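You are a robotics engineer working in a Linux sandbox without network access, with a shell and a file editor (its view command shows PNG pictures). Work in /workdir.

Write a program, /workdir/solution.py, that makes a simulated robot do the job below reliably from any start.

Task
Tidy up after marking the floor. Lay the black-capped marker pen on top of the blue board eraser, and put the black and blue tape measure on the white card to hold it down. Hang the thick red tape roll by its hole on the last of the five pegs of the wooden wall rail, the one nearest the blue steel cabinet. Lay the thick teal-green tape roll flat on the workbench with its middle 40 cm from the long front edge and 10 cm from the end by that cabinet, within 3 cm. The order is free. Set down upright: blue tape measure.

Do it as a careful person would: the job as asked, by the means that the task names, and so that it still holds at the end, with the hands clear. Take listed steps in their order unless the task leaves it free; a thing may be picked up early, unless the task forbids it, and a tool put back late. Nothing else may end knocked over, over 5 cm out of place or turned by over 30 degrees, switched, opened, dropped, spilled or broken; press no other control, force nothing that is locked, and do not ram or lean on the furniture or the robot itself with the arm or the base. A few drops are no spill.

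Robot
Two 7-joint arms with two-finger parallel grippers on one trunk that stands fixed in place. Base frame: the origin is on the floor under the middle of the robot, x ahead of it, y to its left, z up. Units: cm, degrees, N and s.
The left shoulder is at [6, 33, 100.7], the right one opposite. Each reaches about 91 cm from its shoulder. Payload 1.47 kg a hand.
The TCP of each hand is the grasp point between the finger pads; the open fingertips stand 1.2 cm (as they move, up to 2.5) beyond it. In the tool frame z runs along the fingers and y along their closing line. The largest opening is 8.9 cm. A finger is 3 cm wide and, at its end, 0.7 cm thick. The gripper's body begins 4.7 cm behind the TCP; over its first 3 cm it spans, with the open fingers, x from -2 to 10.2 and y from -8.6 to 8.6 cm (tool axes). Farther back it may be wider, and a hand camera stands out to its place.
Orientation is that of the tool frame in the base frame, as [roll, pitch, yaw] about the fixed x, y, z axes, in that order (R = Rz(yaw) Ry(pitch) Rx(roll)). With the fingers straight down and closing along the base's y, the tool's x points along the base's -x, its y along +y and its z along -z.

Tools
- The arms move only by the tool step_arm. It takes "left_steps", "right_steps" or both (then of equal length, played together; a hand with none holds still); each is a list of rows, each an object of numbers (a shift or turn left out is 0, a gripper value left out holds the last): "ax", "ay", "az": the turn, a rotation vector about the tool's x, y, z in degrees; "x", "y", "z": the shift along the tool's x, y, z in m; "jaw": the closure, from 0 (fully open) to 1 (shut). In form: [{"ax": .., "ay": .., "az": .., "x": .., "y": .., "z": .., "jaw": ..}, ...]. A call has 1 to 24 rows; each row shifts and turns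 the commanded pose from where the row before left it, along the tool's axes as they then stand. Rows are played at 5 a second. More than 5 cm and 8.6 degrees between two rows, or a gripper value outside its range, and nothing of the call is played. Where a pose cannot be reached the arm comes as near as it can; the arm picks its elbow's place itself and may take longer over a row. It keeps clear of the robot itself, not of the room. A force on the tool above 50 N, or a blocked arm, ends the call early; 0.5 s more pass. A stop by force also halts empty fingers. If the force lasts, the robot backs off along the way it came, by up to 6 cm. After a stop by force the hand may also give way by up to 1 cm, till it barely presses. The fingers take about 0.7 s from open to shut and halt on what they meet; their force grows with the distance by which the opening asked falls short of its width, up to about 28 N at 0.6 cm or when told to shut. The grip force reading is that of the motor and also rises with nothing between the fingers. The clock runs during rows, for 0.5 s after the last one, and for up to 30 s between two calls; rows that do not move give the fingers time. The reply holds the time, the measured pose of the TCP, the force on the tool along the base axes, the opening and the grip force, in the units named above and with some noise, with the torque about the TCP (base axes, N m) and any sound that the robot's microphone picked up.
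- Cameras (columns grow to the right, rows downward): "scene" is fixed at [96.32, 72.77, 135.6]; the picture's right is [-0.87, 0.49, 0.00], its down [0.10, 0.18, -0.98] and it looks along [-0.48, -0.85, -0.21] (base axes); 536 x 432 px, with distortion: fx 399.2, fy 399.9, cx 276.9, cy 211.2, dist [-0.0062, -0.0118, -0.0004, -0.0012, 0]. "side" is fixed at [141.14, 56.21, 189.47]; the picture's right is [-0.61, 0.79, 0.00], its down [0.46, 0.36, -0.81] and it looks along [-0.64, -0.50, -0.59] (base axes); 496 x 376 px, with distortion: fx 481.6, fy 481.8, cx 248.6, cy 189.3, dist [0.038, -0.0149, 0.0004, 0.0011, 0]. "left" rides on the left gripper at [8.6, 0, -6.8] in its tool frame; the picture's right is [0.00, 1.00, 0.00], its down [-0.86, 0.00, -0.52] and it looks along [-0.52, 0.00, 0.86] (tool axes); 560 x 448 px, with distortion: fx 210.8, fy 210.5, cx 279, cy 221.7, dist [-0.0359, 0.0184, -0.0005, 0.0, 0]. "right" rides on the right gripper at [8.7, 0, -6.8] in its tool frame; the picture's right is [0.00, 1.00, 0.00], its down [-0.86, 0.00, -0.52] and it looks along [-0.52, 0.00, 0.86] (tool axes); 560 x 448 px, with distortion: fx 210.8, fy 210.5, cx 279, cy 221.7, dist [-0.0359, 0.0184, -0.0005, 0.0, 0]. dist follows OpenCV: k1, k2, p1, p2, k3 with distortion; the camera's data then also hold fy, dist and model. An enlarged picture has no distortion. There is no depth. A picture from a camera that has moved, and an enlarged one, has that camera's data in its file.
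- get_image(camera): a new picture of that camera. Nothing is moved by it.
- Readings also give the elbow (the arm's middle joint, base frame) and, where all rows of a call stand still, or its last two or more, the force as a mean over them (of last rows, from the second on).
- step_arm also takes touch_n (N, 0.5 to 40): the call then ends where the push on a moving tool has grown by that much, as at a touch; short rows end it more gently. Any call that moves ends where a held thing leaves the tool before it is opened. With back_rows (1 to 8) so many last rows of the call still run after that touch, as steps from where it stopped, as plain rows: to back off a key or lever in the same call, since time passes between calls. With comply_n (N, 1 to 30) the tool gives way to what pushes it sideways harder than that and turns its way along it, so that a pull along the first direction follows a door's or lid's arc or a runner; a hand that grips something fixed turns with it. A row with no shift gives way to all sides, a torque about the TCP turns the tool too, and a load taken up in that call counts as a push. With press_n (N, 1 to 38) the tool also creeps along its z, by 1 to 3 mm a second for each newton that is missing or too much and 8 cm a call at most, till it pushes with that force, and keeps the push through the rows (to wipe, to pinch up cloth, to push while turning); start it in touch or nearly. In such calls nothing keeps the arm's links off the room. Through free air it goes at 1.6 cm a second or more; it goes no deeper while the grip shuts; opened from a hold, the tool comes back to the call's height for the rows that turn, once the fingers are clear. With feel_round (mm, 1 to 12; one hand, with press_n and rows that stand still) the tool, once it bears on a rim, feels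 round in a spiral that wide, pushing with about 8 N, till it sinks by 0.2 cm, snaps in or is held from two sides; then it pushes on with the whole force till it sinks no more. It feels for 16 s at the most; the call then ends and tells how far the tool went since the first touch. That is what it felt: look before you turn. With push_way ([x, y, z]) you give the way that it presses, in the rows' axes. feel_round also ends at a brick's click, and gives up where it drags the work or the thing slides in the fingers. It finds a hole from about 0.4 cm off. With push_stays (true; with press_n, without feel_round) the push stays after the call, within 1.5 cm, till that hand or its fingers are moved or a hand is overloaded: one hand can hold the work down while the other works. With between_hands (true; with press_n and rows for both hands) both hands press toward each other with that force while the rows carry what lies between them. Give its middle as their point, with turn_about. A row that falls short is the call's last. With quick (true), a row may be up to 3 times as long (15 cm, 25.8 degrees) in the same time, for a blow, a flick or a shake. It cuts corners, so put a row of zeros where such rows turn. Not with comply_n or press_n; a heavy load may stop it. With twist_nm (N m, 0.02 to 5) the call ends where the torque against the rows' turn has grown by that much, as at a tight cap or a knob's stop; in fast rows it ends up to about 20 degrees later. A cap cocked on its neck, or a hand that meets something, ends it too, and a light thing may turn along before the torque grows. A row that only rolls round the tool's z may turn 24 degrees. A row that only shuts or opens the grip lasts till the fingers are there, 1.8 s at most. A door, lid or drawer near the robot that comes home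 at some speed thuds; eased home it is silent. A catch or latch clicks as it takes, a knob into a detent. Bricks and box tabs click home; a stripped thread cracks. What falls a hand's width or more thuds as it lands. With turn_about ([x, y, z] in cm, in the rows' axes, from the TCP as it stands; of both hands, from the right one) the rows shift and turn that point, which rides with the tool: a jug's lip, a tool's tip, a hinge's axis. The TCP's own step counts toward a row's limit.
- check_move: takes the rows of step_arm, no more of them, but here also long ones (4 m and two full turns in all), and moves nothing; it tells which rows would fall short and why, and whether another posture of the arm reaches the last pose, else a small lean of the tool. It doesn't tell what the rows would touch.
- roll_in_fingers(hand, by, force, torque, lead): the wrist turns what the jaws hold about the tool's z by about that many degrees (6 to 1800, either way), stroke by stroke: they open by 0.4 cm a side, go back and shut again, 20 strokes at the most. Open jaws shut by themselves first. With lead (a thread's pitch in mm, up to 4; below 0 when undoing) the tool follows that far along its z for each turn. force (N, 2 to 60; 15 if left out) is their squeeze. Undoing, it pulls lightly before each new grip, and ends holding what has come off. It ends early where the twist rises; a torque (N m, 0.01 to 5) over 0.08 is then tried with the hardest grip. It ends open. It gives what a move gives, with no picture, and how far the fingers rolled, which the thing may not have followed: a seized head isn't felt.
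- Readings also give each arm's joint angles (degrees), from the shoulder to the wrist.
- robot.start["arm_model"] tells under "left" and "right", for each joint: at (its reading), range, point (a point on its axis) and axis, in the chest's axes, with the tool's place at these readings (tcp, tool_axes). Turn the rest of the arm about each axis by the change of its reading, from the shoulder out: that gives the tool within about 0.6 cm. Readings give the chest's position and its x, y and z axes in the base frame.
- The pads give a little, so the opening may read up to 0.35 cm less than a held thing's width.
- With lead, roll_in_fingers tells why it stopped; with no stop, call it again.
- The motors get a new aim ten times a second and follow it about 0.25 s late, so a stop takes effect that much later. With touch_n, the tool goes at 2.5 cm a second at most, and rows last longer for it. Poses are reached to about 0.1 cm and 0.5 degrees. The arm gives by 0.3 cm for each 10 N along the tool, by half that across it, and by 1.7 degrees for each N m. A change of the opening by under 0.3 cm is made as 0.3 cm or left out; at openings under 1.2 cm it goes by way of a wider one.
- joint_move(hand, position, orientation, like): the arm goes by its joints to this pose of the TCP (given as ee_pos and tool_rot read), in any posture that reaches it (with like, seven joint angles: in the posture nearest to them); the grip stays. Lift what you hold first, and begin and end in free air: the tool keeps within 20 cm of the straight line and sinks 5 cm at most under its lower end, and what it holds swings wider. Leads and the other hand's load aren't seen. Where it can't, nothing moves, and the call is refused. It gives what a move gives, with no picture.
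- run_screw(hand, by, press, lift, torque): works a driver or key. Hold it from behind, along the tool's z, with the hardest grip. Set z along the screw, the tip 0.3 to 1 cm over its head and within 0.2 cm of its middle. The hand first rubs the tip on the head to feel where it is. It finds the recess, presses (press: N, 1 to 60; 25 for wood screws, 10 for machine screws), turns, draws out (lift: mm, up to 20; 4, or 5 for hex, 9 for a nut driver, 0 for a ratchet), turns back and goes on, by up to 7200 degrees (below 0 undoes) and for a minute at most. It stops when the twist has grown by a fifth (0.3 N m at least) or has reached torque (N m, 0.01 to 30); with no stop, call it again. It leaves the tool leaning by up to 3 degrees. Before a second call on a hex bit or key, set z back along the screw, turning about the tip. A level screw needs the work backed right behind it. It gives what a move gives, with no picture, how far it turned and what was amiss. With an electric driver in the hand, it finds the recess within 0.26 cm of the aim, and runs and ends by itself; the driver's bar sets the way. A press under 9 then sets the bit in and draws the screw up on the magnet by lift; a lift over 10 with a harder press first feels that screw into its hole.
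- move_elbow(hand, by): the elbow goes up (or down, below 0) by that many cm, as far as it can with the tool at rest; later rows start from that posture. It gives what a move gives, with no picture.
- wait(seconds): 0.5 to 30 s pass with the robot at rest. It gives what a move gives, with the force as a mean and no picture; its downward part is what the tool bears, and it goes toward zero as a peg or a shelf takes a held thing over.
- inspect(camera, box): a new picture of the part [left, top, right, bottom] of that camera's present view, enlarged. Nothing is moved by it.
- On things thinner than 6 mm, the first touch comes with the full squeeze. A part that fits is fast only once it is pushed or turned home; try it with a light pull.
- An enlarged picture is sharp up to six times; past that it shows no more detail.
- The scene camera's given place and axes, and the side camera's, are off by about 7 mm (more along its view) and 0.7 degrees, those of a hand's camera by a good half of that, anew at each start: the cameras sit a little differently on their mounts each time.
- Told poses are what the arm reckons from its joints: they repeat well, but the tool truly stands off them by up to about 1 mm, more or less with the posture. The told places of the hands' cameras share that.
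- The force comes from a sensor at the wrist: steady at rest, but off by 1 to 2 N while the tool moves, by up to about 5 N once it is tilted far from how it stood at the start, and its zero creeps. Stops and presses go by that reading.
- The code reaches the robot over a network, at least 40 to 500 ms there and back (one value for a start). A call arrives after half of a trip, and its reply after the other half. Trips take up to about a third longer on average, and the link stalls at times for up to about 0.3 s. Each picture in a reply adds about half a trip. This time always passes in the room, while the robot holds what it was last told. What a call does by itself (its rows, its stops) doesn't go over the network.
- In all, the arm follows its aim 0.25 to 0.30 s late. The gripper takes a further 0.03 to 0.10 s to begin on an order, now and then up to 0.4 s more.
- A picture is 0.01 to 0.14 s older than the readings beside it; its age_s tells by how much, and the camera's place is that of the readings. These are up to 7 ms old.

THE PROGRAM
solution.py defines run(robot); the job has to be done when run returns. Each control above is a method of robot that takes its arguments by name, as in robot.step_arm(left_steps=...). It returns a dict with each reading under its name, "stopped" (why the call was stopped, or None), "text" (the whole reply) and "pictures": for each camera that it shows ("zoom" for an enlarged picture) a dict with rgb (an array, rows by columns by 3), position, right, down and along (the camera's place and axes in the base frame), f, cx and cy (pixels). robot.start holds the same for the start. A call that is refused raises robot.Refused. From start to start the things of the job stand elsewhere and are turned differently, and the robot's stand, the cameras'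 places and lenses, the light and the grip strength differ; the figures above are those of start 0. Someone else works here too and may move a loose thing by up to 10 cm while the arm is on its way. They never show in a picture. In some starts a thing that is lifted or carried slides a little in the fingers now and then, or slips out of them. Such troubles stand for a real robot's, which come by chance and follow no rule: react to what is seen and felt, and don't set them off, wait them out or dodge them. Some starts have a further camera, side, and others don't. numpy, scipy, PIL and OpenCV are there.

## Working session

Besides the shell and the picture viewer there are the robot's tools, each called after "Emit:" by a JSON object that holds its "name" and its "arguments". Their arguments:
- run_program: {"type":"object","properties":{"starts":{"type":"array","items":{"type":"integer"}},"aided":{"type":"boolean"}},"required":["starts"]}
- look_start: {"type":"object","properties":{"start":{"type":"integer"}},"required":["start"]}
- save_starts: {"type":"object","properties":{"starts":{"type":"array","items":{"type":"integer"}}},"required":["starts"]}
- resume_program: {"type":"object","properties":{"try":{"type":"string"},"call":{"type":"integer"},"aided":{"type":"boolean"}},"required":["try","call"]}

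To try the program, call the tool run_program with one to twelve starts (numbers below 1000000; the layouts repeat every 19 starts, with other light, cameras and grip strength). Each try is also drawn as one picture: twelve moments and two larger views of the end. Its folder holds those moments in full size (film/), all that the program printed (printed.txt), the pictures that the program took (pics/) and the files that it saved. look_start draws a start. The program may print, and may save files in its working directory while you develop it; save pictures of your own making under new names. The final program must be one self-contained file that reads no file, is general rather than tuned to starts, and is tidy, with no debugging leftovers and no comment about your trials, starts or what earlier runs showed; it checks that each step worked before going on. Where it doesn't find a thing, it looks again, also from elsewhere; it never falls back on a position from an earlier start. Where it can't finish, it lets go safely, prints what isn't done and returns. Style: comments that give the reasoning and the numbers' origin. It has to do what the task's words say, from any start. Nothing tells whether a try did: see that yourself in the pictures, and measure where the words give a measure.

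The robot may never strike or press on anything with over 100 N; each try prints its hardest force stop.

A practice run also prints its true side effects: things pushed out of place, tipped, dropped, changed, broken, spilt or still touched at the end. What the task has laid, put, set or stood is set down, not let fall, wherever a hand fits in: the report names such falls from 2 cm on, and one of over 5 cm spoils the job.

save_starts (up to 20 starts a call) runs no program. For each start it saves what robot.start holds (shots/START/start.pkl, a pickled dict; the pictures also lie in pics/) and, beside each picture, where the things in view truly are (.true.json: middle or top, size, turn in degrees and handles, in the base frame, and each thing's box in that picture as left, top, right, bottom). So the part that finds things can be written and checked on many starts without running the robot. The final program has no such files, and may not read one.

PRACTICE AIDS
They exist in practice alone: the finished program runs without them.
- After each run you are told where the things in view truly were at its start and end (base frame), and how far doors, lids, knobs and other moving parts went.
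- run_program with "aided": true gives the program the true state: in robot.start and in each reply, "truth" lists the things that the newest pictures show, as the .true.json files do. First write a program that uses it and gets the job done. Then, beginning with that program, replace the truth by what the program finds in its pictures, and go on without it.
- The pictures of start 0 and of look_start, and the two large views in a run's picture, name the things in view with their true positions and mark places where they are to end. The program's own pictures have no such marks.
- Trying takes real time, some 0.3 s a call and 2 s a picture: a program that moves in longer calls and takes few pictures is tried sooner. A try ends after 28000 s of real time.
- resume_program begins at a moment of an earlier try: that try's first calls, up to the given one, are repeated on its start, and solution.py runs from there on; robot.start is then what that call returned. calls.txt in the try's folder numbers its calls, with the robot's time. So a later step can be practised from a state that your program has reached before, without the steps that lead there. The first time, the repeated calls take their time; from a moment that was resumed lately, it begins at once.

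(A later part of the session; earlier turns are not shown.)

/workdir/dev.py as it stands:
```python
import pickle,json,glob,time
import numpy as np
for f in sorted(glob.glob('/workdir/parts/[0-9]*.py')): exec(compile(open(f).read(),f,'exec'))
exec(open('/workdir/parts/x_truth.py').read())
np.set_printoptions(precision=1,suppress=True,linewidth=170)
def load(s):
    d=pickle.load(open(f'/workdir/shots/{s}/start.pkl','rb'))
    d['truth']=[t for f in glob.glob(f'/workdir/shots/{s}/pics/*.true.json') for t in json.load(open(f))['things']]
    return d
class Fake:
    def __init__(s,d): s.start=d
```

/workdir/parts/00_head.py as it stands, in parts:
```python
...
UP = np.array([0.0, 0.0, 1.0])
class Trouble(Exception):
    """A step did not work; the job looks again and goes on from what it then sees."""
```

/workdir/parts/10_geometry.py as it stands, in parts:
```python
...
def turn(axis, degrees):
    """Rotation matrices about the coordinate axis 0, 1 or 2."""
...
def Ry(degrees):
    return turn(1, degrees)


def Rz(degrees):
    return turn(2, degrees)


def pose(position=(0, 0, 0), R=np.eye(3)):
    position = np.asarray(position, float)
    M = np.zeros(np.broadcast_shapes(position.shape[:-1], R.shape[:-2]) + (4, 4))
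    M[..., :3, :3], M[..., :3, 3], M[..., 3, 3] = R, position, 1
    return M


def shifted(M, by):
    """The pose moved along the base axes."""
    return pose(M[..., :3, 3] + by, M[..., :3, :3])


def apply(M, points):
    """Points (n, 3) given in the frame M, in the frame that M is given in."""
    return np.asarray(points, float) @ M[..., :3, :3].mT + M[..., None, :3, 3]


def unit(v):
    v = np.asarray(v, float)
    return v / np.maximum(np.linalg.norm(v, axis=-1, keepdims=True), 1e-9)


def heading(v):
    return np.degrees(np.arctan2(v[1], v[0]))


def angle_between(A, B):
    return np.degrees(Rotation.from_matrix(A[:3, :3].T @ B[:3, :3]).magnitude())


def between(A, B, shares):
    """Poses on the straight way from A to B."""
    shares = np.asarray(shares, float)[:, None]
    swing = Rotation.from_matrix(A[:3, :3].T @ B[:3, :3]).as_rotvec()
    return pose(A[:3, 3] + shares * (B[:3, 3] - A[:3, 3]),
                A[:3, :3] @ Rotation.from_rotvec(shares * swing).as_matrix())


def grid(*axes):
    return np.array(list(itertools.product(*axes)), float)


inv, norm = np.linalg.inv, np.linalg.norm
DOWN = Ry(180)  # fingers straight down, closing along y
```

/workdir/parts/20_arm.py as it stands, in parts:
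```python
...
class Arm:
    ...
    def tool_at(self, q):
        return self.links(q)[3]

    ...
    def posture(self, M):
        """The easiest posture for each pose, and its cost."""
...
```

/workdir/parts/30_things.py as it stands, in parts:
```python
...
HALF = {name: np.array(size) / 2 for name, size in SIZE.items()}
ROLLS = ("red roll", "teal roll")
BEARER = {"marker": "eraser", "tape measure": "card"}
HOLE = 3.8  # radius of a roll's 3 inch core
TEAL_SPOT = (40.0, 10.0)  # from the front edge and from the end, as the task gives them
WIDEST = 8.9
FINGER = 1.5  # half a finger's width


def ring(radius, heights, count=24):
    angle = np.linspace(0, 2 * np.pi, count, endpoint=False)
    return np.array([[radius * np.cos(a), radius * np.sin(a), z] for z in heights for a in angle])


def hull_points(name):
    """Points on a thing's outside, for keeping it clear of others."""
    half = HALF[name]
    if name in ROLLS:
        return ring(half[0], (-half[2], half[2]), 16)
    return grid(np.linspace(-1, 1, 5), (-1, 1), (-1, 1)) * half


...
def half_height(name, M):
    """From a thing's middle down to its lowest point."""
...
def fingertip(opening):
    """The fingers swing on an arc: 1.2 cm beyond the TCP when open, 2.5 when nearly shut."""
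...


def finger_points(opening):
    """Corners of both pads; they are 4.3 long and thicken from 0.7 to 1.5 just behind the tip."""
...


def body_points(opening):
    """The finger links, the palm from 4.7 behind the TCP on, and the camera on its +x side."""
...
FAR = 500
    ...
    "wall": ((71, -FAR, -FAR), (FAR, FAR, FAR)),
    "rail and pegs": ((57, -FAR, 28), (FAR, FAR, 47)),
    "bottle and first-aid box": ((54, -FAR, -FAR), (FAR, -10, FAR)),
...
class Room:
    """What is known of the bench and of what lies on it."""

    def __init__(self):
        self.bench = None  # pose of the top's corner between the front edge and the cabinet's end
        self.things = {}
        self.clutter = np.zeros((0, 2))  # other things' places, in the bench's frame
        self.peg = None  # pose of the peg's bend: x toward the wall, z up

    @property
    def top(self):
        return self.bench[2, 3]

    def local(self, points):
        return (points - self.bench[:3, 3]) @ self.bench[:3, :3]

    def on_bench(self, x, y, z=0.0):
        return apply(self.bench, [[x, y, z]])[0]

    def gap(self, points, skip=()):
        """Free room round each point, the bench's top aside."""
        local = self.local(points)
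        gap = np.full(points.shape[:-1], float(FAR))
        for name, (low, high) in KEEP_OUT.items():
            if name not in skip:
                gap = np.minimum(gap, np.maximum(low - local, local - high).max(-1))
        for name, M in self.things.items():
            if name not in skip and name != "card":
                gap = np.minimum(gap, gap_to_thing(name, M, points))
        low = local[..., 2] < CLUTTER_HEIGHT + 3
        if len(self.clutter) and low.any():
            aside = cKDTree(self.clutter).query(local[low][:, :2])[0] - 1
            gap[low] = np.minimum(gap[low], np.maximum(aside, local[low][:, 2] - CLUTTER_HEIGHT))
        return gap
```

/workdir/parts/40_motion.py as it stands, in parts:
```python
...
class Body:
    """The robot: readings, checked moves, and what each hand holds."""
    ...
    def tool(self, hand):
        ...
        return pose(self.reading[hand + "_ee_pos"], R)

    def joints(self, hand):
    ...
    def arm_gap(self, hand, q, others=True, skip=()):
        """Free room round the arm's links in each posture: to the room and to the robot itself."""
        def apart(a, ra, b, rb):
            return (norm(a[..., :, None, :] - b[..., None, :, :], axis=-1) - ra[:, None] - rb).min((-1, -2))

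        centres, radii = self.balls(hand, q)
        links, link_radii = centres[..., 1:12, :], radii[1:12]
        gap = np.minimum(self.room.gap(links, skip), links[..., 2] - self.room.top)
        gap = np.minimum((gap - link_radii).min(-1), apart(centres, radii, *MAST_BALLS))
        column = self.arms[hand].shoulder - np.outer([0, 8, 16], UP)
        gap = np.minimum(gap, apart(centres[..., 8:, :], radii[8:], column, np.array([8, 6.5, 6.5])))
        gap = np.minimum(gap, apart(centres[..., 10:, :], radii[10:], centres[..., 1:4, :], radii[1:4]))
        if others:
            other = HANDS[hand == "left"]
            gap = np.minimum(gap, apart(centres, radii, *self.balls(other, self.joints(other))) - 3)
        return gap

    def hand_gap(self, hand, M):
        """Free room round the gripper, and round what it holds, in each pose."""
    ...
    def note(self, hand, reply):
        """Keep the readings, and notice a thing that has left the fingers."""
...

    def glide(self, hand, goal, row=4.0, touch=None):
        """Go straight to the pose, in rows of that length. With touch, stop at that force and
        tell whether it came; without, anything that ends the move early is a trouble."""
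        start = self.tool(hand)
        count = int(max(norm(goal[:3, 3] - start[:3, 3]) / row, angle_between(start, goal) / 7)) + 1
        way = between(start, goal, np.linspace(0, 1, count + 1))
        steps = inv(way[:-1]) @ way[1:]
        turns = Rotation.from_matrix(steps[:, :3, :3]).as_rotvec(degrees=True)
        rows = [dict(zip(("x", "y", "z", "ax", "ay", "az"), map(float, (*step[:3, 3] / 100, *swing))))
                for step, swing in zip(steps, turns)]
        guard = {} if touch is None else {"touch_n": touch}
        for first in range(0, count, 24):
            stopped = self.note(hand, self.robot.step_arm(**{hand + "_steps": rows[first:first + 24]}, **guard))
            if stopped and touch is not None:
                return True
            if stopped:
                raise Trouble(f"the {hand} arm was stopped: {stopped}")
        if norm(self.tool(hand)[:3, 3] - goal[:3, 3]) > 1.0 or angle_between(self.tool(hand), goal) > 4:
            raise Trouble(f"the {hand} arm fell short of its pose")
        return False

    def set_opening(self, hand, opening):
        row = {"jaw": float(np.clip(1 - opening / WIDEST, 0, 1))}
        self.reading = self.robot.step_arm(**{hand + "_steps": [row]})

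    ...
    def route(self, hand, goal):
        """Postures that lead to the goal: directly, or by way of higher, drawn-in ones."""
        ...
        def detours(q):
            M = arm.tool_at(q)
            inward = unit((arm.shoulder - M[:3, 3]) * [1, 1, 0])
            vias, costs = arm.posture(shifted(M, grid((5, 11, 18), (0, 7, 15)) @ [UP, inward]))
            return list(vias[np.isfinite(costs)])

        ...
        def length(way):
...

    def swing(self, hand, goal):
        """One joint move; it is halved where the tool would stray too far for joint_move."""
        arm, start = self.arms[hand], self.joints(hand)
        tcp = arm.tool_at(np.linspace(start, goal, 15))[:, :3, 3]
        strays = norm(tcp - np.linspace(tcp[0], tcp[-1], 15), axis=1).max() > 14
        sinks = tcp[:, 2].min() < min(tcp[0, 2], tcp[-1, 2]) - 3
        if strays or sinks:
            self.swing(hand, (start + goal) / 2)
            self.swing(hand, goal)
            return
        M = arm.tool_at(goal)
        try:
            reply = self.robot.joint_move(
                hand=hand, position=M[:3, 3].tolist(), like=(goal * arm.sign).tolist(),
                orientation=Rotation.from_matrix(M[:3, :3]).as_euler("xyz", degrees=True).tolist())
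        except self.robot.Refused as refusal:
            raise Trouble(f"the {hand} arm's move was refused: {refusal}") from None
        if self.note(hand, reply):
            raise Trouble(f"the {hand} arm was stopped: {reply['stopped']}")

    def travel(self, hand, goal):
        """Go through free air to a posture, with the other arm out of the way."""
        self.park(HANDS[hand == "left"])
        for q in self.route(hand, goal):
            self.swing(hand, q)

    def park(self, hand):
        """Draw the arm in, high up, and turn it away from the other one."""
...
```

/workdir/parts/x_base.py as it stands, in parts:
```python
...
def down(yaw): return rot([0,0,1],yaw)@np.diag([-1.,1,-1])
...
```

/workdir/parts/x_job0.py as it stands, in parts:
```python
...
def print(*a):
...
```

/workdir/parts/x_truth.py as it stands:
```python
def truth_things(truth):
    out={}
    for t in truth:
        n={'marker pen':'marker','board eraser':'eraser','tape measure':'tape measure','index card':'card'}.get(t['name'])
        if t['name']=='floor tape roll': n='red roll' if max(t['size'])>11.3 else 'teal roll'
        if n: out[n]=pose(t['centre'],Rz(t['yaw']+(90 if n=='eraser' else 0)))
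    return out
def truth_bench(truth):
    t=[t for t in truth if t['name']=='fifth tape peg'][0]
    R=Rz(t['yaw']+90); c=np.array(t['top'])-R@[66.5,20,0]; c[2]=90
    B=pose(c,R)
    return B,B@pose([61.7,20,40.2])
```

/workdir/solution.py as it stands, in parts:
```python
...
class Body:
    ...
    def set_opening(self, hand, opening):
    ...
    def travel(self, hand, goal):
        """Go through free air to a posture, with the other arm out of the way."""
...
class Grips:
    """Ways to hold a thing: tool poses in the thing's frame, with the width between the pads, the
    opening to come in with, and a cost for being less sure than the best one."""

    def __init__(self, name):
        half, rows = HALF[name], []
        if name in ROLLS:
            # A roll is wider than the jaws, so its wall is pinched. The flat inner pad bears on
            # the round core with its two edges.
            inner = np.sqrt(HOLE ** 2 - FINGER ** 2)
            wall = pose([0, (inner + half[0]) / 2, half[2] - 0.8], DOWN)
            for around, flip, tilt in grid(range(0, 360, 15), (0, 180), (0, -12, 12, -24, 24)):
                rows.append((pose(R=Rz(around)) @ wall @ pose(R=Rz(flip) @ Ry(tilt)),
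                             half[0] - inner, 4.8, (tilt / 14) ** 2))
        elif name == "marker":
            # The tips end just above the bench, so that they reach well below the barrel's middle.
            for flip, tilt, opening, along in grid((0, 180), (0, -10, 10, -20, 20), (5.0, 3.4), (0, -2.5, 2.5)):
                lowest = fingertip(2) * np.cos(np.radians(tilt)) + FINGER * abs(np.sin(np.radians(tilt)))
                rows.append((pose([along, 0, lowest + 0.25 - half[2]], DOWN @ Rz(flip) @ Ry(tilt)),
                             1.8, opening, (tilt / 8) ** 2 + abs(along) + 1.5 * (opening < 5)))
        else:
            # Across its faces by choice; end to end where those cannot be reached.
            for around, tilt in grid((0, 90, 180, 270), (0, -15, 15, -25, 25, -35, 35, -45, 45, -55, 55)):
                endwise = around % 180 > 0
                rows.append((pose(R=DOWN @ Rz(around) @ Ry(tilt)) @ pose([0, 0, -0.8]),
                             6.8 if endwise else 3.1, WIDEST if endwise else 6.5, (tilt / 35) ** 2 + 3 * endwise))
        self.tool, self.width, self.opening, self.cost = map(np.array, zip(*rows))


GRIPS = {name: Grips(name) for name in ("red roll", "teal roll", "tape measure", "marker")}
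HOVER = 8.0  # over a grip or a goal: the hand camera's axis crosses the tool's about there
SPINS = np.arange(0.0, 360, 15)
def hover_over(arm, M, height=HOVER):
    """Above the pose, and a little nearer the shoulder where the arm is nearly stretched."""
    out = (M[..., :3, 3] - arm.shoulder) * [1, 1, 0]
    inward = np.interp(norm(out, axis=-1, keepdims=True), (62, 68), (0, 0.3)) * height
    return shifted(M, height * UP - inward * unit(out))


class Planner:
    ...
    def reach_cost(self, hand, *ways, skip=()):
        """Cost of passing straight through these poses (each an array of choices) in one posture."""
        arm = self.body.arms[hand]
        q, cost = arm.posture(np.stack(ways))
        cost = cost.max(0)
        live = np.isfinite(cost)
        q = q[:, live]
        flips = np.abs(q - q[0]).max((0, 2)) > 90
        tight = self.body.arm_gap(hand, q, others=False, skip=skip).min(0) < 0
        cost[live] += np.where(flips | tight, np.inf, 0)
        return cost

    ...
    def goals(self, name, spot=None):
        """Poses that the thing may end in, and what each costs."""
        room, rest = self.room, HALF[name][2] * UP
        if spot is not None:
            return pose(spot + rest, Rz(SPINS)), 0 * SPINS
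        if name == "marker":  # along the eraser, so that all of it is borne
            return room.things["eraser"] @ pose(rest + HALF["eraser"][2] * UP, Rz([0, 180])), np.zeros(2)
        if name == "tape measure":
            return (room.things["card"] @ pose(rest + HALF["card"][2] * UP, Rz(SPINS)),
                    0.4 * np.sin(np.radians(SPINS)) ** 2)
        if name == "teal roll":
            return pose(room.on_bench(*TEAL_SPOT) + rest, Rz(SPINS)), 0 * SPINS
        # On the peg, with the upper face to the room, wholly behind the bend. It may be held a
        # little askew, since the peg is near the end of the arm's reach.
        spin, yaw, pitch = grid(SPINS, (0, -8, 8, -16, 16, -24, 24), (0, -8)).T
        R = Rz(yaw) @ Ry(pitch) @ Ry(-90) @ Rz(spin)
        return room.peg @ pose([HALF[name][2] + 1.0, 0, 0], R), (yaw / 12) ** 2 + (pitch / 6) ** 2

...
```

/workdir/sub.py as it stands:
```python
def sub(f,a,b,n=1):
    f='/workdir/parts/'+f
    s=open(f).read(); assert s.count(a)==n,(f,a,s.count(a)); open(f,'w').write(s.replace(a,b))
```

View /workdir/v/a.png

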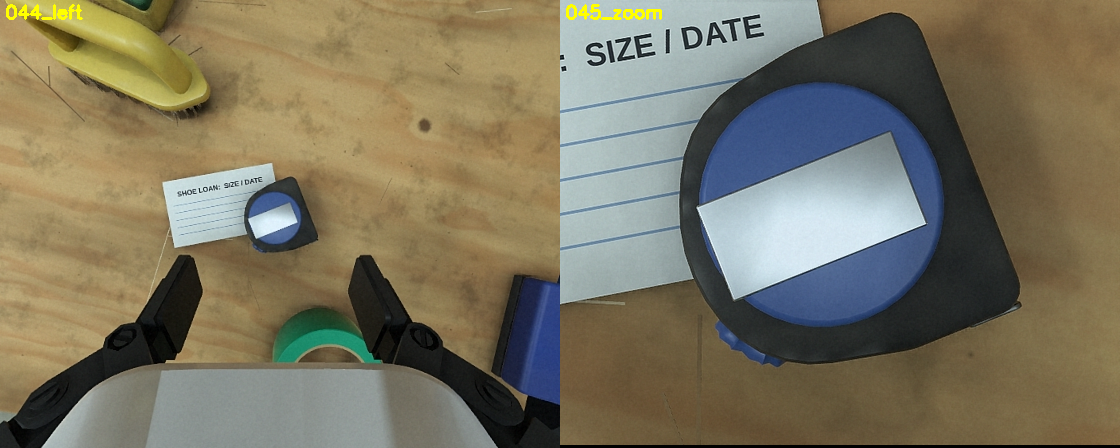

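```bash
cd /workdir && df -h . | tail -1 && cat > t5.py <<'E'
exec(open('dev.py').read())
d=load(7); T=truth_things(d['truth']); B,P=truth_bench(d['truth'])
for n,M in T.items():
    L=inv(T['marker'])@M; print(n,L[:3,3],round(heading(L[:3,0])), 'base',M[:3,3],'bench',(inv(B)@M)[:3,3])
# tape measure's profile
import json
j=json.load(open('runs/008_start8/pics/045_zoom.json')); im=cv2.imread('runs/008_start8/pics/045_zoom.png').astype(int)
m=((im.sum(2)<230)&(im[...,2]-im[...,0]<14))|(im[...,0]-im[...,2]>40)
m=cv2.morphologyEx(m.astype(np.uint8),cv2.MORPH_OPEN,np.ones((5,5)))
c=max(cv2.findContours(m,cv2.RETR_EXTERNAL,cv2.CHAIN_APPROX_NONE)[0],key=cv2.contourArea)
h=cv2.approxPolyDP(cv2.convexHull(c),2,True)[:,0]
r=np.array(j['along'])+((h[:,:1]-j['cx'])*j['right']+(h[:,1:]-j['cy'])*np.array(j['down']))/j['f']
p=j['position']+r*((92.9-j['position'][2])/r[:,2:])
print(np.round((p-[76.9,-0.4,91.8])@Rz(172),2).tolist())
E
python t5.py; ls shots/7/pics
```

```text
/dev/vda        252G  1.7G   80G   3% /
marker [-0.  0.  0.] 0 base [35.4 -0.1 90.9] bench [ 5.1 10.   0.9]
eraser [-4.  -6.8  0.6] -164 base [43.1  1.5 91.5] bench [ 9.4 16.5  1.5]
tape measure [-31.9   5.3   2.4] 91 base [ 52.8 -27.3  93.3] bench [36.7  3.   3.3]
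card [-18.2 -21.6  -0.8] -51 base [63.6  0.8 90.1] bench [24.4 30.5  0.1]
red roll [-36.2  -8.3   1.6] 161 base [ 65.8 -21.4  92.5] bench [41.7 16.4  2.5]
teal roll [ -3.  -21.    1.6] -72 base [53.  11.7 92.5] bench [ 9.2 30.7  2.5]
[[-3.59, 2.74, 1.1], [-3.28, 2.94, 1.1], [2.02, 2.93, 1.1], [2.67, 2.89, 1.1], [3.09, 2.66, 1.1], [3.14, 1.71, 1.1], [3.05, 0.04, 1.1], [2.74, -1.36, 1.1], [2.39, -2.51, 1.1], [2.03, -3.01, 1.1], [1.68, -3.31, 1.1], [1.34, -3.45, 1.1], [-0.67, -3.47, 1.1], [-1.14, -3.37, 1.1], [-2.03, -3.01, 1.1], [-2.51, -2.75, 1.1], [-2.92, -2.4, 1.1], [-3.22, -2.0, 1.1], [-3.46, -1.51, 1.1], [-3.77, 0.07, 1.1], [-3.75, 2.3, 1.1]]
000_left.json
000_left.png
000_left.true.json
000_right.json
000_right.png
000_right.true.json
000_scene.json
000_scene.png
000_scene.true.json
000_side.json
000_side.png
000_side.true.json
```

```bash
cd /workdir && cat > e1.py <<'E'
from sub import sub
# ---- room
sub('30_things.py','''        local = self.local(points)
        gap = np.full(points.shape[:-1], float(FAR))
''','''        gap = np.full(points.shape[:-1], float(FAR))
        if self.bench is None:
            return gap
        local = self.local(points)
''')
sub('30_things.py','''            if name not in skip and name != "card":''','''            if name not in skip:''')
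sub('30_things.py','''    @property
    def top(self):
        return self.bench[2, 3]

''','')
sub('30_things.py','''WIDEST = 8.9
''','''TOP = 90.0  # a workbench's standard height; every set-down feels for the real surface
WIDEST = 8.9
''')
sub('30_things.py','''    def on_bench(self, x, y, z=0.0):
        return apply(self.bench, [[x, y, z]])[0]
''','''    def on_bench(self, x, y, z=0.0):
        return apply(self.bench, np.stack(np.broadcast_arrays(x, y, z), -1)[..., None, :])[..., 0, :]
''')
import re
for f in ('40_motion.py','50_plan.py'):
    s=open('parts/'+f).read().replace('self.room.top','TOP'); open('parts/'+f,'w').write(s)
# ---- motion
s=open('parts/40_motion.py').read()
a=s.index('    def glide('); b=s.index('    def set_opening')
s=s[:a]+'''    def follow(self, hand, way, touch=None):
        """Play the poses as rows. With touch, stop at that force and tell whether it came;
        without, anything that ends the move early is a trouble."""
        steps = inv(np.concatenate([self.tool(hand)[None], way[:-1]])) @ way
        turns = Rotation.from_matrix(steps[:, :3, :3]).as_rotvec(degrees=True)
        rows = [dict(zip(("x", "y", "z", "ax", "ay", "az"), map(float, (*step[:3, 3] / 100, *swing))))
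                for step, swing in zip(steps, turns)]
        guard = {} if touch is None else {"touch_n": touch}
        for first in range(0, len(rows), 24):
            stopped = self.note(hand, self.robot.step_arm(**{hand + "_steps": rows[first:first + 24]}, **guard))
            if stopped and touch is not None:
                return True
            if stopped:
                raise Trouble(f"the {hand} arm was stopped: {stopped}")
        if norm(self.tool(hand)[:3, 3] - way[-1, :3, 3]) > 1.0 or angle_between(self.tool(hand), way[-1]) > 4:
            raise Trouble(f"the {hand} arm fell short of its pose")
        return False

    def glide(self, hand, goal, row=2.5, touch=None):
        """Go straight to the pose, in rows of that length."""
        start = self.tool(hand)
        count = int(max(norm(goal[:3, 3] - start[:3, 3]) / row, angle_between(start, goal) / 6)) + 1
        return self.follow(hand, between(start, goal, np.linspace(0, 1, count + 1)[1:]), touch)

'''+s[b:]
a=s.index('    def swing('); b=s.index('    def travel')
s=s[:a]+'''    def carry(self, hand, goal):
        """The straight way in joint space, in gentle rows: 12 cm and 30 degrees a second."""
        arm, start = self.arms[hand], self.joints(hand)
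        way = arm.tool_at(np.linspace(start, goal, 21))
        most = max(max(norm(b[:3, 3] - a[:3, 3]) / 2.5, angle_between(a, b) / 6) for a, b in itertools.pairwise(way))
        self.follow(hand, arm.tool_at(np.linspace(start, goal, int(20 * most) + 2)[1:]))

    def swing(self, hand, goal):
        """The same way with an empty hand. It is halved where the tool strays too far from a
        straight line for joint_move, and played as rows where that is still refused."""
        arm, start = self.arms[hand], self.joints(hand)
        tcp = arm.tool_at(np.linspace(start, goal, 15))[:, :3, 3]
        strays = norm(tcp - np.linspace(tcp[0], tcp[-1], 15), axis=1).max() > 14
        sinks = tcp[:, 2].min() < min(tcp[0, 2], tcp[-1, 2]) - 3
        if (strays or sinks) and np.abs(goal - start).max() > 20:
            self.swing(hand, (start + goal) / 2)
            self.swing(hand, goal)
            return
        M = arm.tool_at(goal)
        try:
            reply = self.robot.joint_move(
                hand=hand, position=M[:3, 3].tolist(), like=(goal * arm.sign).tolist(),
                orientation=Rotation.from_matrix(M[:3, :3]).as_euler("xyz", degrees=True).tolist())
        except self.robot.Refused:
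            self.carry(hand, goal)
            return
        if self.note(hand, reply):
            raise Trouble(f"the {hand} arm was stopped: {reply['stopped']}")

'''+s[b:]
s=s.replace('''        for q in self.route(hand, goal):
            self.swing(hand, q)

    def park''','''        for q in self.route(hand, goal):
            (self.carry if hand in self.held else self.swing)(hand, q)

    def park''')
s=s.replace("grid((5, 11, 18), (0, 7, 15))","grid((4, 9, 16), (0, 7, 15))")
open('parts/40_motion.py','w').write(s)
E
python e1.py && cat > parts/50_plan.py <<'E'
# ---------------------------------------------------------------------------------------------
# Choosing grips, goals and viewpoints
# ---------------------------------------------------------------------------------------------

class Grips:
    """Ways to hold a thing: tool poses in the thing's frame, with the width between the pads, the
    opening to come in with, and a cost for being less sure than the best one."""

    def __init__(self, name):
        half, rows = HALF[name], []
        if name in ROLLS:
            # A roll is wider than the jaws, so its wall is pinched. The flat inner pad bears on
            # the round core with its two edges.
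            inner = np.sqrt(HOLE ** 2 - FINGER ** 2)
            wall = pose([0, (inner + half[0]) / 2, half[2] - 1.0], DOWN)
            for flip, tilt, around in grid((0, 180), (0, -12, 12, -24, 24, -35, 35), SPINS):
                rows.append((pose(R=Rz(around)) @ wall @ pose(R=Rz(flip) @ Ry(tilt)),
                             half[0] - inner, 5.0, (tilt / 14) ** 2))
        elif name == "marker":
            # The tips end just above the bench, so that they reach well below the barrel's middle.
            for flip, tilt, opening, along in grid((0, 180), (0, -10, 10, -20, 20), (5.0, 3.4), (0, -2, 2, -4, 4)):
                lowest = fingertip(2) * np.cos(np.radians(tilt)) + FINGER * abs(np.sin(np.radians(tilt)))
                rows.append((pose([along, 0, lowest + 0.25 - half[2]], DOWN @ Rz(flip) @ Ry(tilt)),
                             1.8, opening, (tilt / 8) ** 2 + 0.7 * abs(along) + 1.5 * (opening < 5)))
        else:
            # Across its faces by choice; end to end where those cannot be reached.
            for around, tilt in grid((0, 90, 180, 270), (0, -15, 15, -25, 25, -35, 35, -45, 45, -55, 55)):
                endwise = around % 180 > 0
                rows.append((pose(R=DOWN @ Rz(around) @ Ry(tilt)) @ pose([0, 0, -0.8]),
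                             7.2 if endwise else 3.2, WIDEST if endwise else 6.5, (tilt / 35) ** 2 + 3 * endwise))
            # Fallen on its side, it needs a grip that clears the bench before and after a quarter turn.
            for around, tilt in grid((90, 270), (-58, -32, 32, 58)):
                R = DOWN @ Rz(around) @ Ry(tilt)
                rows.append((pose([0, -1.1 * np.sign(R[1, 2]), 0.5], R), 7.2, WIDEST, 7.0))
        self.tool, self.width, self.opening, self.cost = map(np.array, zip(*rows))


SPINS = np.arange(0.0, 360, 15)
GRIPS = {name: Grips(name) for name in ("red roll", "tape measure", "teal roll", "marker")}
HOVER = 8.0  # over a grip: the hand camera's axis crosses the tool's about there
LIFT = 5.0  # things are carried low, so that one that slips does not fall far


def hover_over(arm, M, height=HOVER):
    """Above the pose, and a little nearer the shoulder where the arm is nearly stretched."""
    out = (M[..., :3, 3] - arm.shoulder) * [1, 1, 0]
    inward = np.interp(norm(out, axis=-1, keepdims=True), (62, 68), (0, 0.3)) * height
    return shifted(M, height * UP - inward * unit(out))


class Planner:
    def __init__(self, body):
        self.body, self.room = body, body.room

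    def reach_cost(self, hand, *ways, skip=()):
        """Cost of passing straight through these poses (each an array of choices) in one posture."""
        arm = self.body.arms[hand]
        q, cost = arm.posture(np.stack(ways))
        cost = cost.max(0)
        live = np.isfinite(cost)
        q = q[:, live]
        flips = np.abs(q - q[0]).max((0, 2)) > 90
        tight = self.body.arm_gap(hand, q, others=False, skip=skip).min(0) < 0
        cost[live] += np.where(flips | tight, np.inf, 0)
        return cost

    def low_cost(self, hand, M, opening, skip):
        """Cost of tool poses down among the things: for tightness there and on the way up, and for reach."""
        body = apply(M, body_points(opening))
        points = np.concatenate([apply(M, finger_points(opening)), body], -2)
        gap = np.minimum(*[self.room.gap(points + rise * UP, (*skip, "card")).min(-1) for rise in (0, 2.5)])
        gap = np.minimum(gap, body[..., 2].min(-1) - TOP)
        live = (gap > 0.3) & (points[..., 2].min(-1) > TOP + 0.15)
        cost = np.where(live, np.maximum(0, 2.2 - gap) ** 2, np.inf)
        if live.any():
            cost[live] += self.reach_cost(hand, M[live], hover_over(self.body.arms[hand], M[live]))
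        return cost

    def grip_costs(self, hand, name, at):
        grips = GRIPS[name]
        cost = grips.cost.copy()
        for opening in np.unique(grips.opening):
            same = grips.opening == opening
            cost[same] += self.low_cost(hand, at @ grips.tool[same], opening, (name,))
        return cost

    def goals(self, name):
        """Poses that the thing may end in, and what each costs."""
        room, rest = self.room, HALF[name][2] * UP
        if name == "red roll":
            # With the upper face to the room, wholly behind the peg's bend. It may be held a
            # little askew, since the peg is near the end of the arm's reach.
            spin, yaw, pitch = grid(SPINS, (0, -8, 8, -16, 16, -24, 24), (0, -8)).T
            R = Rz(yaw) @ Ry(pitch) @ Ry(-90) @ Rz(spin)
            return room.peg @ pose([HALF[name][2] + 1.0, 0, 0], R), (yaw / 12) ** 2 + (pitch / 6) ** 2
        if name == "teal roll":  # half the task's tolerance may be spent on a crowded spot
            spin, dx, dy = grid(SPINS, (0, -1.2, 1.2), (0, -1.2, 1.2)).T
            goals = pose(room.on_bench(TEAL_SPOT[0] + dx, TEAL_SPOT[1] + dy) + rest, Rz(spin))
            cost = 4 * np.hypot(dx, dy)
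        elif name == "marker":  # along the eraser, so that all of it is borne
            goals, cost = room.things["eraser"] @ pose(rest + HALF["eraser"][2] * UP, Rz([0, 180])), 0
        else:
            goals = room.things["card"] @ pose(rest + HALF["card"][2] * UP, Rz(SPINS))
            cost = 0.4 * np.sin(np.radians(SPINS)) ** 2
        gap = room.gap(apply(goals, hull_points(name)), (name, BEARER.get(name))).min(-1)
        return goals, cost + np.where(gap > 0.4, 0, np.inf)

    def hanging_way(self, goal, grip):
        """Tool poses well away from the peg, just before it, round it, and resting on it."""
        toward_grip = unit(goal[..., :3, :2] @ grip[:2, 3])
        # The inner finger narrows the hole on its side, and the peg's tip stands up.
        inside = shifted(goal @ grip, 0.8 * toward_grip + 0.6 * UP)
        out = -self.room.peg[:3, 0]
        return (shifted(inside, 19 * out), shifted(inside, 10.5 * out), inside,
                shifted(goal @ grip, -(HOLE - 0.4) * UP))

    def put_costs(self, hand, name, grip, width, goals, cost):
        """Cost of bringing the thing, held so, to each of these goals."""
        if goals[0, 2, 3] > TOP + HANGING:
            # A finger in the top of the hole would lie between the roll and the peg.
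            high = unit(goals[:, :3, :2] @ grip[:2, 3])[:, 2] > 0.1
            reach = self.reach_cost(hand, *self.hanging_way(goals, grip), skip=("rail and pegs",))
            return cost + np.where(high, np.inf, reach)
        return cost + self.low_cost(hand, goals @ grip, min(width + 2, WIDEST), (name, BEARER.get(name)))

    def choose(self, name, at, goals, hands=HANDS):
        """The cheapest (cost, hand, grip's index) that takes the thing from there to one of the goals."""
        grips, best = GRIPS[name], (np.inf, None, None)
        for hand in hands:
            cost, to_put = self.grip_costs(hand, name, at), {}
            for i in np.argsort(cost):
                if cost[i] >= best[0]:
                    break
                # Grips that differ only by a turn about a roll's axis have the same goals.
                kind = i // len(SPINS) if name in ROLLS else i
                if kind not in to_put:
                    to_put[kind] = self.put_costs(hand, name, grips.tool[i], grips.width[i], *goals).min()
                best = min(best, (cost[i] + to_put[kind], hand, i), key=lambda choice: choice[0])
        return best

    def free_spots(self, name, near):
        """Places on the bench with room for the thing and the fingers, the best first."""
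        spots = self.room.on_bench(*grid(range(10, 50, 4), range(10, 60, 4)).T)
        around = spots[:, None] + ring(HALF[name][0] / 2, (0.1,), 6), spots[:, None] + ring(HALF[name][0], (0.1,))
        gap = self.room.gap(np.concatenate(around, 1), (name,)).min(-1)
        gap = np.minimum(gap, norm(spots - self.room.on_bench(*TEAL_SPOT), axis=1) - 6 - HALF[name][0])
        reach = np.mean([norm(spots - arm.shoulder, axis=1) for arm in self.body.arms.values()], axis=0)
        cost = 0.2 * norm(spots - near, axis=1) + np.abs(reach - 50) * 0.3 - 2 * np.minimum(gap, 5)
        return [spots[i] for i in np.argsort(cost) if gap[i] > 1.0]

    def stopover(self, name):
        """A pose to set the thing down in, as it lies now, from which one grip does the rest."""
        at, goals = self.room.things[name], self.goals(name)
        for spot in self.free_spots(name, at[:3, 3])[:24:4]:
            spins = SPINS if name in ROLLS else SPINS[::2]
            there = pose(spot + half_height(name, at) * UP, Rz(spins) @ at[:3, :3])
            cost = np.array([self.choose(name, M, goals)[0] for M in there[:1 if name in ROLLS else None]]) + 0 * spins
            if np.isfinite(self.choose(name, at, (there, cost))[0]):
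                return there, cost
        raise Trouble(f"no grip reaches the {name} and its goal")

    def viewpoint(self, target, sights, cost, distance, avoid=()):
        """The hand and posture that see the target along one of these lines of sight (rotations
        whose z is the line), preferring camera places away from those to avoid."""
        spin, raised = grid(SPINS, (8, 18)).T  # the gripper fills the picture's lower part
        R = sights[:, None] @ Rz(spin) @ Ry(CAMERA_TILT + raised)
        eyes = target - distance * sights[:, :, 2]
        M = pose(eyes[:, None] - R @ CAMERA, R).reshape(-1, 4, 4)
        cost = cost + sum(6 * np.exp(-norm(eyes - eye, axis=1) ** 2 / 150) for eye in avoid)
        cost = (cost[:, None] + 0.5 * (raised < 18)).ravel()
        best = (np.inf, None, None)
        for hand in (hand for hand in HANDS if hand not in self.body.held):
            q, strain = self.body.arms[hand].posture(M)
            live = np.isfinite(strain)
            if live.any():
                q, total = q[live], (cost + strain)[live]
                total += np.abs(q - self.body.joints(hand)).max(1) / 100
                total[(self.body.arm_gap(hand, q, others=False) < 2) | (self.body.hand_gap(hand, M[live]) < 4)] = np.inf
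                best = min(best, (total.min(), hand, q[total.argmin()]), key=lambda choice: choice[0])
        if best[1] is None:
            raise Trouble("no arm reaches a viewpoint")
        return best[1:]


E
python - <<'E'
from sub import sub
sub('30_things.py','''FINGER = 1.5  # half a finger's width
''','''FINGER = 1.5  # half a finger's width
CAMERA, CAMERA_TILT = np.array([8.65, 0, -6.8]), 31.1  # a hand camera's place and lean in the tool's frame
HANGING = 20.0  # nothing that lies on the bench is this high above it
''')
E
cat > t2.py <<'E'
exec(open('dev.py').read())
for s in range(19):
    d=load(s); room=Room(); room.things=truth_things(d['truth']); room.bench,room.peg=truth_bench(d['truth'])
    b=Body(Fake(d),room); P=Planner(b); o=[]; t=time.time()
    for n in ('red roll','tape measure','teal roll','marker'):
        gl=P.goals(n); c,h,i=P.choose(n,room.things[n],gl)
        if h is None: o.append(f'{n}: NONE'); room.things.pop(n); continue
        G=GRIPS[n]; cs=P.put_costs(h,n,G.tool[i],G.width[i],*gl); j=cs.argmin()
        tilt=np.degrees(np.arccos(-G.tool[i][2,2]))
        o.append(f'{n[:4]} {h[0]} c={c:.1f} tilt={tilt:.0f} w={G.width[i]:.1f} g={gl[1][j]:.1f}')
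        room.things[n]=gl[0][j]
    print(s,' | '.join(o),round(time.time()-t,1))
E
python t2.py
```

```text
0 red  r c=1.9 tilt=0 w=2.3 g=0.0 | tape r c=0.6 tilt=25 w=3.2 g=0.0 | teal r c=0.0 tilt=0 w=2.0 g=0.0 | mark l c=0.0 tilt=0 w=1.8 g=0.0 1.0
1 red  r c=1.8 tilt=0 w=2.3 g=0.0 | tape l c=0.3 tilt=15 w=3.2 g=0.0 | teal r c=0.1 tilt=0 w=2.0 g=0.0 | mark r c=0.0 tilt=0 w=1.8 g=0.0 1.0
2 red  l c=0.0 tilt=0 w=2.3 g=0.0 | tape l c=0.0 tilt=0 w=3.2 g=0.0 | teal l c=0.9 tilt=0 w=2.0 g=0.0 | mark r c=3.5 tilt=10 w=1.8 g=0.0 0.5
3 red  r c=1.8 tilt=0 w=2.3 g=0.0 | tape l c=0.2 tilt=15 w=3.2 g=0.0 | teal r c=0.8 tilt=12 w=2.0 g=0.0 | mark l c=0.0 tilt=0 w=1.8 g=0.0 1.1
4 red  r c=1.9 tilt=0 w=2.3 g=0.0 | tape r c=0.3 tilt=15 w=3.2 g=0.0 | teal r c=0.0 tilt=0 w=2.0 g=0.0 | mark r c=0.1 tilt=0 w=1.8 g=0.0 1.1
5 red  r c=1.9 tilt=0 w=2.3 g=0.0 | tape r c=0.9 tilt=25 w=3.2 g=0.2 | teal r c=0.0 tilt=0 w=2.0 g=0.0 | mark r c=0.0 tilt=0 w=1.8 g=0.0 1.0
6 red  r c=1.8 tilt=0 w=2.3 g=0.0 | tape r c=1.7 tilt=35 w=3.2 g=0.3 | teal r c=0.0 tilt=0 w=2.0 g=0.0 | mark l c=0.0 tilt=0 w=1.8 g=0.0 1.1
7 red  r c=1.9 tilt=0 w=2.3 g=0.0 | tape r c=0.2 tilt=15 w=3.2 g=0.0 | teal r c=0.0 tilt=0 w=2.0 g=0.0 | mark r c=4.5 tilt=0 w=1.8 g=0.0 1.1
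8 red  r c=2.7 tilt=0 w=2.3 g=0.4 | tape l c=4.1 tilt=35 w=3.2 g=0.4 | teal r c=0.0 tilt=0 w=2.0 g=0.0 | mark r c=0.0 tilt=0 w=1.8 g=0.0 1.0
9 red  l c=0.0 tilt=0 w=2.3 g=0.0 | tape l c=2.8 tilt=0 w=3.2 g=0.0 | teal l c=0.0 tilt=0 w=2.0 g=0.0 | mark r c=0.6 tilt=0 w=1.8 g=0.0 0.4
10 red  r c=2.7 tilt=0 w=2.3 g=0.4 | tape l c=0.5 tilt=25 w=3.2 g=0.0 | teal r c=0.3 tilt=0 w=2.0 g=0.0 | mark r c=1.4 tilt=0 w=1.8 g=0.0 0.9
11 red  r c=2.1 tilt=12 w=2.3 g=0.0 | tape l c=0.9 tilt=25 w=3.2 g=0.4 | teal r c=0.0 tilt=0 w=2.0 g=0.0 | mark r c=0.0 tilt=0 w=1.8 g=0.0 0.9
12 red  l c=0.0 tilt=0 w=2.3 g=0.0 | tape l c=0.0 tilt=0 w=3.2 g=0.0 | teal l c=0.5 tilt=0 w=2.0 g=0.0 | mark l c=3.8 tilt=0 w=1.8 g=0.0 0.4
13 red  l c=0.0 tilt=0 w=2.3 g=0.0 | tape l c=0.0 tilt=0 w=3.2 g=0.0 | teal l c=0.0 tilt=0 w=2.0 g=0.0 | mark r c=2.2 tilt=10 w=1.8 g=0.0 0.4
14 red  r c=2.7 tilt=0 w=2.3 g=0.4 | tape r c=0.6 tilt=25 w=3.2 g=0.0 | teal r c=0.0 tilt=0 w=2.0 g=0.0 | mark l c=1.8 tilt=0 w=1.8 g=0.0 0.9
15 red  r c=2.7 tilt=0 w=2.3 g=0.4 | tape r c=3.5 tilt=25 w=7.2 g=0.0 | teal r c=0.0 tilt=0 w=2.0 g=0.0 | mark r c=0.0 tilt=0 w=1.8 g=0.0 1.0
16 red  l c=0.0 tilt=0 w=2.3 g=0.0 | tape l c=0.0 tilt=0 w=3.2 g=0.0 | teal l c=0.0 tilt=0 w=2.0 g=0.0 | mark r c=0.6 tilt=0 w=1.8 g=0.0 0.4
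17 red  l c=0.3 tilt=0 w=2.3 g=0.0 | tape l c=0.8 tilt=0 w=3.2 g=0.0 | teal l c=0.7 tilt=0 w=2.0 g=0.0 | mark r c=4.8 tilt=10 w=1.8 g=0.0 0.5
18 red  r c=3.7 tilt=12 w=2.3 g=0.4 | tape l c=2.5 tilt=35 w=3.2 g=0.0 | teal r c=0.7 tilt=12 w=2.0 g=0.0 | mark r c=0.0 tilt=0 w=1.8 g=0.0 1.0
```

```bash
cd /workdir && cat > parts/80_job.py <<'E'
# ---------------------------------------------------------------------------------------------
# The job
# ---------------------------------------------------------------------------------------------

class Job:
    def __init__(self, robot):
        self.room = Room()
        self.body = Body(robot, self.room)
        self.plan = Planner(self.body)
        self.eyes = Eyes(self.body)
        self.set_down = set()  # things that the hand itself has let go at their goals
        self.viewed_from = []

    def look(self, target, sights, cost, distance):
        """A picture of the target, if possible from somewhere else than the last few."""
        hand, q = self.plan.viewpoint(target, sights, cost, distance, self.viewed_from[-6:])
        self.body.travel(hand, q)
        if self.body.opening(hand) < WIDEST - 0.5:
            self.body.set_opening(hand, WIDEST)
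        view = self.eyes.look(hand)
        self.viewed_from.append(view.eye)
        return view

    def look_down(self, target, distance=38):
        way, lean = np.vstack([[0, 0], grid(range(0, 360, 45), (15, 30))]).T
        return self.look(target, Rz(way) @ Ry(180 - lean), (lean / 13) ** 2, distance)

    def look_at_wall(self, target, from_left):
        """A level look, from that many degrees left of straight ahead."""
        side = from_left + np.array([0, -8, 8, -16, 16])
        sights = self.room.bench[:3, :3] @ Rz(-side) @ Ry(90)
        return self.look(target, sights, ((side - from_left) / 6) ** 2, 34)

    def find_bench(self):
        """From high above, at first straight ahead of the robot."""
        for ahead, left in ((48, 15), (45, -5), (45, 35), (35, 15), (60, 15)):
            self.look_down(np.array([ahead, left, TOP]), 55)
            if self.room.bench is not None:
                return
        raise Trouble("the workbench's corner was not found")

    def find_things(self, names, places=()):
        """Look at the given places, then over the bench, until these things are seen."""
        more = [self.room.on_bench(x, y) for x, y in ((25, 22), (22, 45), (42, 15), (12, 8), (45, 45), (30, 70))]
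        for place in [*places, *more]:
            if all(name in self.room.things for name in names):
                return
            self.look_down(place)
        missing = [name for name in names if name not in self.room.things]
        if missing:
            raise Trouble("not found: " + ", ".join(missing))

    def find_peg(self):
        views = [self.look_at_wall(self.room.on_bench(66, 20, 40), side) for side in (20,-20)]
        self.eyes.find_peg(views)

    def in_place(self, name):
        things = self.room.things
        if name not in things or name in BEARER and BEARER[name] not in things:
            return False
        at = things[name]
        if name == "red roll":
            x, y, z = (inv(self.room.peg) @ at)[:3, 3]
            return x > 0 and abs(y) < 2.5 and abs(z + HOLE) < 2.5
        level = half_height(name, at) < HALF[name][2] + 0.6 and at[2, 2] > 0.9
        if name == "teal roll":
            return level and norm(at[:3, 3] - self.room.on_bench(*TEAL_SPOT, HALF[name][2])) < 2.2
        bearer = HALF[BEARER[name]]
        offset = (inv(things[BEARER[name]]) @ at)[:3, 3] - (bearer + HALF[name]) * UP
        return level and (np.abs(offset) < [3.0, bearer[1] - 1.0, 1.0]).all()

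    def take(self, name, goals):
        body, things, grips = self.body, self.room.things, GRIPS[name]
        cost, hand, i = self.plan.choose(name, things[name], goals)
        if hand is None:
            raise Trouble(f"no grip reaches the {name} and its goal")
        arm, planned = body.arms[hand], things[name]
        body.travel(hand, arm.posture(hover_over(arm, planned @ grips.tool[i]))[0])
        body.set_opening(hand, WIDEST)
        if name not in self.eyes.look(hand).seen or norm(things[name][:3, 3] - planned[:3, 3]) > 2.5:
            raise Trouble(f"the {name} is no longer where it was")
        cost = self.plan.grip_costs(hand, name, things[name])
        if not np.isfinite(cost[i]):
            raise Trouble(f"the {name} needs another grip")
        planned = things[name]
        grip = planned @ grips.tool[i]
        above = hover_over(arm, grip)
        body.glide(hand, above)
        body.set_opening(hand, grips.opening[i])
        try:
            if body.glide(hand, grip, touch=6):
                raise Trouble(f"the fingers met something on the way to the {name}")
            # It may have been moved while the hand came down.
            if name not in self.eyes.look(hand).seen or norm(things[name][:3, 3] - planned[:3, 3]) > 1.0:
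                raise Trouble(f"the {name} is not between the fingers")
            body.set_opening(hand, 0)
            if abs(body.opening(hand) - grips.width[i]) > 0.6:
                body.set_opening(hand, grips.opening[i])
                raise Trouble(f"the fingers did not close on the {name} as planned")
        except Trouble:
            body.glide(hand, above)
            raise
        in_hand = inv(body.tool(hand)) @ things.pop(name)
        in_hand[1, 3] = inv(grips.tool[i])[1, 3]  # the pads have centred it
        body.held[hand] = (name, in_hand, body.opening(hand))
        self.set_down.discard(name)
        body.glide(hand, hover_over(arm, grip, LIFT), row=1.5)
        return hand

    def best_goal(self, hand, goals, first_pose):
        """Of the goals that the held thing can be brought to, a good one that needs little turning."""
        name, in_hand, width = self.body.held[hand]
        cost = self.plan.put_costs(hand, name, inv(in_hand), width, *goals)
        if not np.isfinite(cost).any():
            raise Trouble(f"the {name} cannot be brought to its goal as it is held")
        q = self.body.arms[hand].posture(first_pose(goals[0], inv(in_hand)))[0]
        best = np.nanargmin(cost + np.abs(q - self.body.joints(hand)).max(1) / 100)
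        return goals[0][best], q[best]

    def lower_and_let_go(self, hand, rest):
        """Come down to the tool pose at which the thing should rest, and on until it is felt to."""
        body = self.body
        name, in_hand, width = body.held[hand]
        if not body.glide(hand, shifted(rest, 1.5 * UP), touch=4) \
                and not body.glide(hand, shifted(rest, -1.5 * UP), row=0.15, touch=3):
            raise Trouble(f"nothing was felt under the {name}")
        if body.tool(hand)[2, 3] > rest[2, 3] + 2.0:
            raise Trouble(f"something is in the way of the {name}")
        del body.held[hand]
        self.room.things[name] = body.tool(hand) @ in_hand
        body.set_opening(hand, min(width + 2, WIDEST))

    def put(self, hand, goals):
        """Set the held thing down; goals() gives the choices as the room is known just then."""
        body, arm = self.body, self.body.arms[hand]
        name = body.held[hand][0]
        for attempt in range(4):
            goal, q = self.best_goal(hand, goals(), lambda goal, grip: hover_over(arm, goal @ grip, LIFT))
            if attempt and norm(arm.tool_at(q)[:3, 3] - body.tool(hand)[:3, 3]) < 2 \
                    and angle_between(arm.tool_at(q), body.tool(hand)) < 25:
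                break
            body.travel(hand, q)
            self.eyes.look(hand)
        rest = goal @ inv(body.held[hand][1])
        body.glide(hand, hover_over(arm, rest, LIFT))
        self.lower_and_let_go(hand, rest)
        body.glide(hand, hover_over(arm, body.tool(hand)), row=2)
        body.set_opening(hand, WIDEST)
        self.eyes.look(hand)

    def hang(self, hand):
        body, name = self.body, "red roll"
        for attempt in range(2):
            goal, q = self.best_goal(hand, self.plan.goals(name), lambda *held: self.plan.hanging_way(*held)[0])
            if not attempt:
                body.travel(hand, q)
                self.eyes.look(hand)  # the roll may have slid as it was tipped up
        away, before, inside, rest = self.plan.hanging_way(goal, inv(body.held[hand][1]))
        body.glide(hand, away)
        body.glide(hand, before)
        try:
            if body.glide(hand, inside, touch=5):
                raise Trouble("the red roll met the peg")
            self.lower_and_let_go(hand, rest)
        except Trouble:
            for way_back in (inside, before, away)[norm(body.tool(hand)[:3, 3] - rest[:3, 3]) > 4:]:
                body.glide(hand, way_back)
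            self.room.peg = None
            raise
        body.glide(hand, body.tool(hand) @ pose([0, 0, -6]), row=1.5)
        body.glide(hand, shifted(body.tool(hand), -11 * self.room.peg[:3, 0]))
        body.set_opening(hand, WIDEST)
        self.eyes.look(hand)

    def move(self, name):
        hand = self.take(name, self.plan.goals(name))
        if name == "red roll":
            self.hang(hand)
        else:
            self.put(hand, lambda: self.plan.goals(name))
        self.set_down.add(name)


E
cat > parts/x_collect.py <<'E'
import builtins,pickle
def print(*a):
    with open('log.txt','a') as f: builtins.print(*a,file=f)
class V: pass
DATA=[]
class Eyes:
    def __init__(s,body): s.body=body; s.room=body.room; s.tag='survey'; s.truth=body.robot.start['truth']
    def look(s,hand):
        import inspect as I
        r=s.body.robot.get_image(camera=hand); p=dict(r['pictures'][hand]); p['png']=cv2.imencode('.png',p.pop('rgb'))[1]
        rd={k:v for k,v in s.body.reading.items() if k not in('pictures','truth','arm_model')}
        tag='/'.join(f.function for f in I.stack()[1:3][::-1])
        DATA.append(dict(pic=p,hand=hand,reading=rd,held=dict(s.body.held),truth=r['truth'],tag=tag,things=dict(s.room.things)))
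        T=truth_things(r['truth']); v=V(); v.eye=np.array(p['position']); v.seen=set(T)
        if s.room.bench is None: s.room.bench,s.peg=truth_bench(s.truth); s.room.things.update(truth_things(s.truth))
        for n,M in T.items():
            if any(n==h[0] for h in s.body.held.values()): continue
            t=[t for t in r['truth'] if list(truth_things([t]))==[n]][0]
            if n in s.room.things and norm(s.room.things[n][:3,3]-M[:3,3])>1: print('  moved',n,s.room.things[n][:3,3],M[:3,3])
            if t['tilt']>20 and n!='marker':
                if n=='red roll' and M[2,3]>115: M=pose(M[:3,3],s.room.things[n][:3,:3])
                else: print('  TIPPED',t); s.bad=True
            s.room.things[n]=M
        print(f"{rd['time_s']:.0f}s",tag,hand,s.body.tool(hand)[:3,3],s.body.joints(hand).round())
        return v
    def find_peg(s,views): s.room.peg=s.peg
def run(robot):
    np.set_printoptions(precision=1,suppress=True,linewidth=170)
    job=Job(robot); room=job.room
    try:
        job.find_bench()
        job.look_down(room.on_bench(25,22)); job.look_down(room.on_bench(22,45))
        job.find_peg()
        for name in GRIPS:
            for k in range(3):
                try: job.move(name); print(name,'in place:',job.in_place(name)); break
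                except Trouble as e:
                    print('  TROUBLE',e)
                    if job.body.held: return
                    job.look_down(room.on_bench(25,22))
                    if hasattr(job.eyes,'bad'): job.look_down(room.things[name][:3,3],25); return
        job.look_down(room.on_bench(25,22)); job.look_at_wall(room.on_bench(66,20,38),10)
        for h in HANDS: job.body.park(h)
    finally:
        st={k:v for k,v in robot.start.items() if k!='pictures'}
        pickle.dump((st,DATA),open('data.pkl','wb'))
E
cat parts/[0-8]*.py parts/x_truth.py parts/x_collect.py > solution.py; python -c "import solution"
```

```text
(no output)
```

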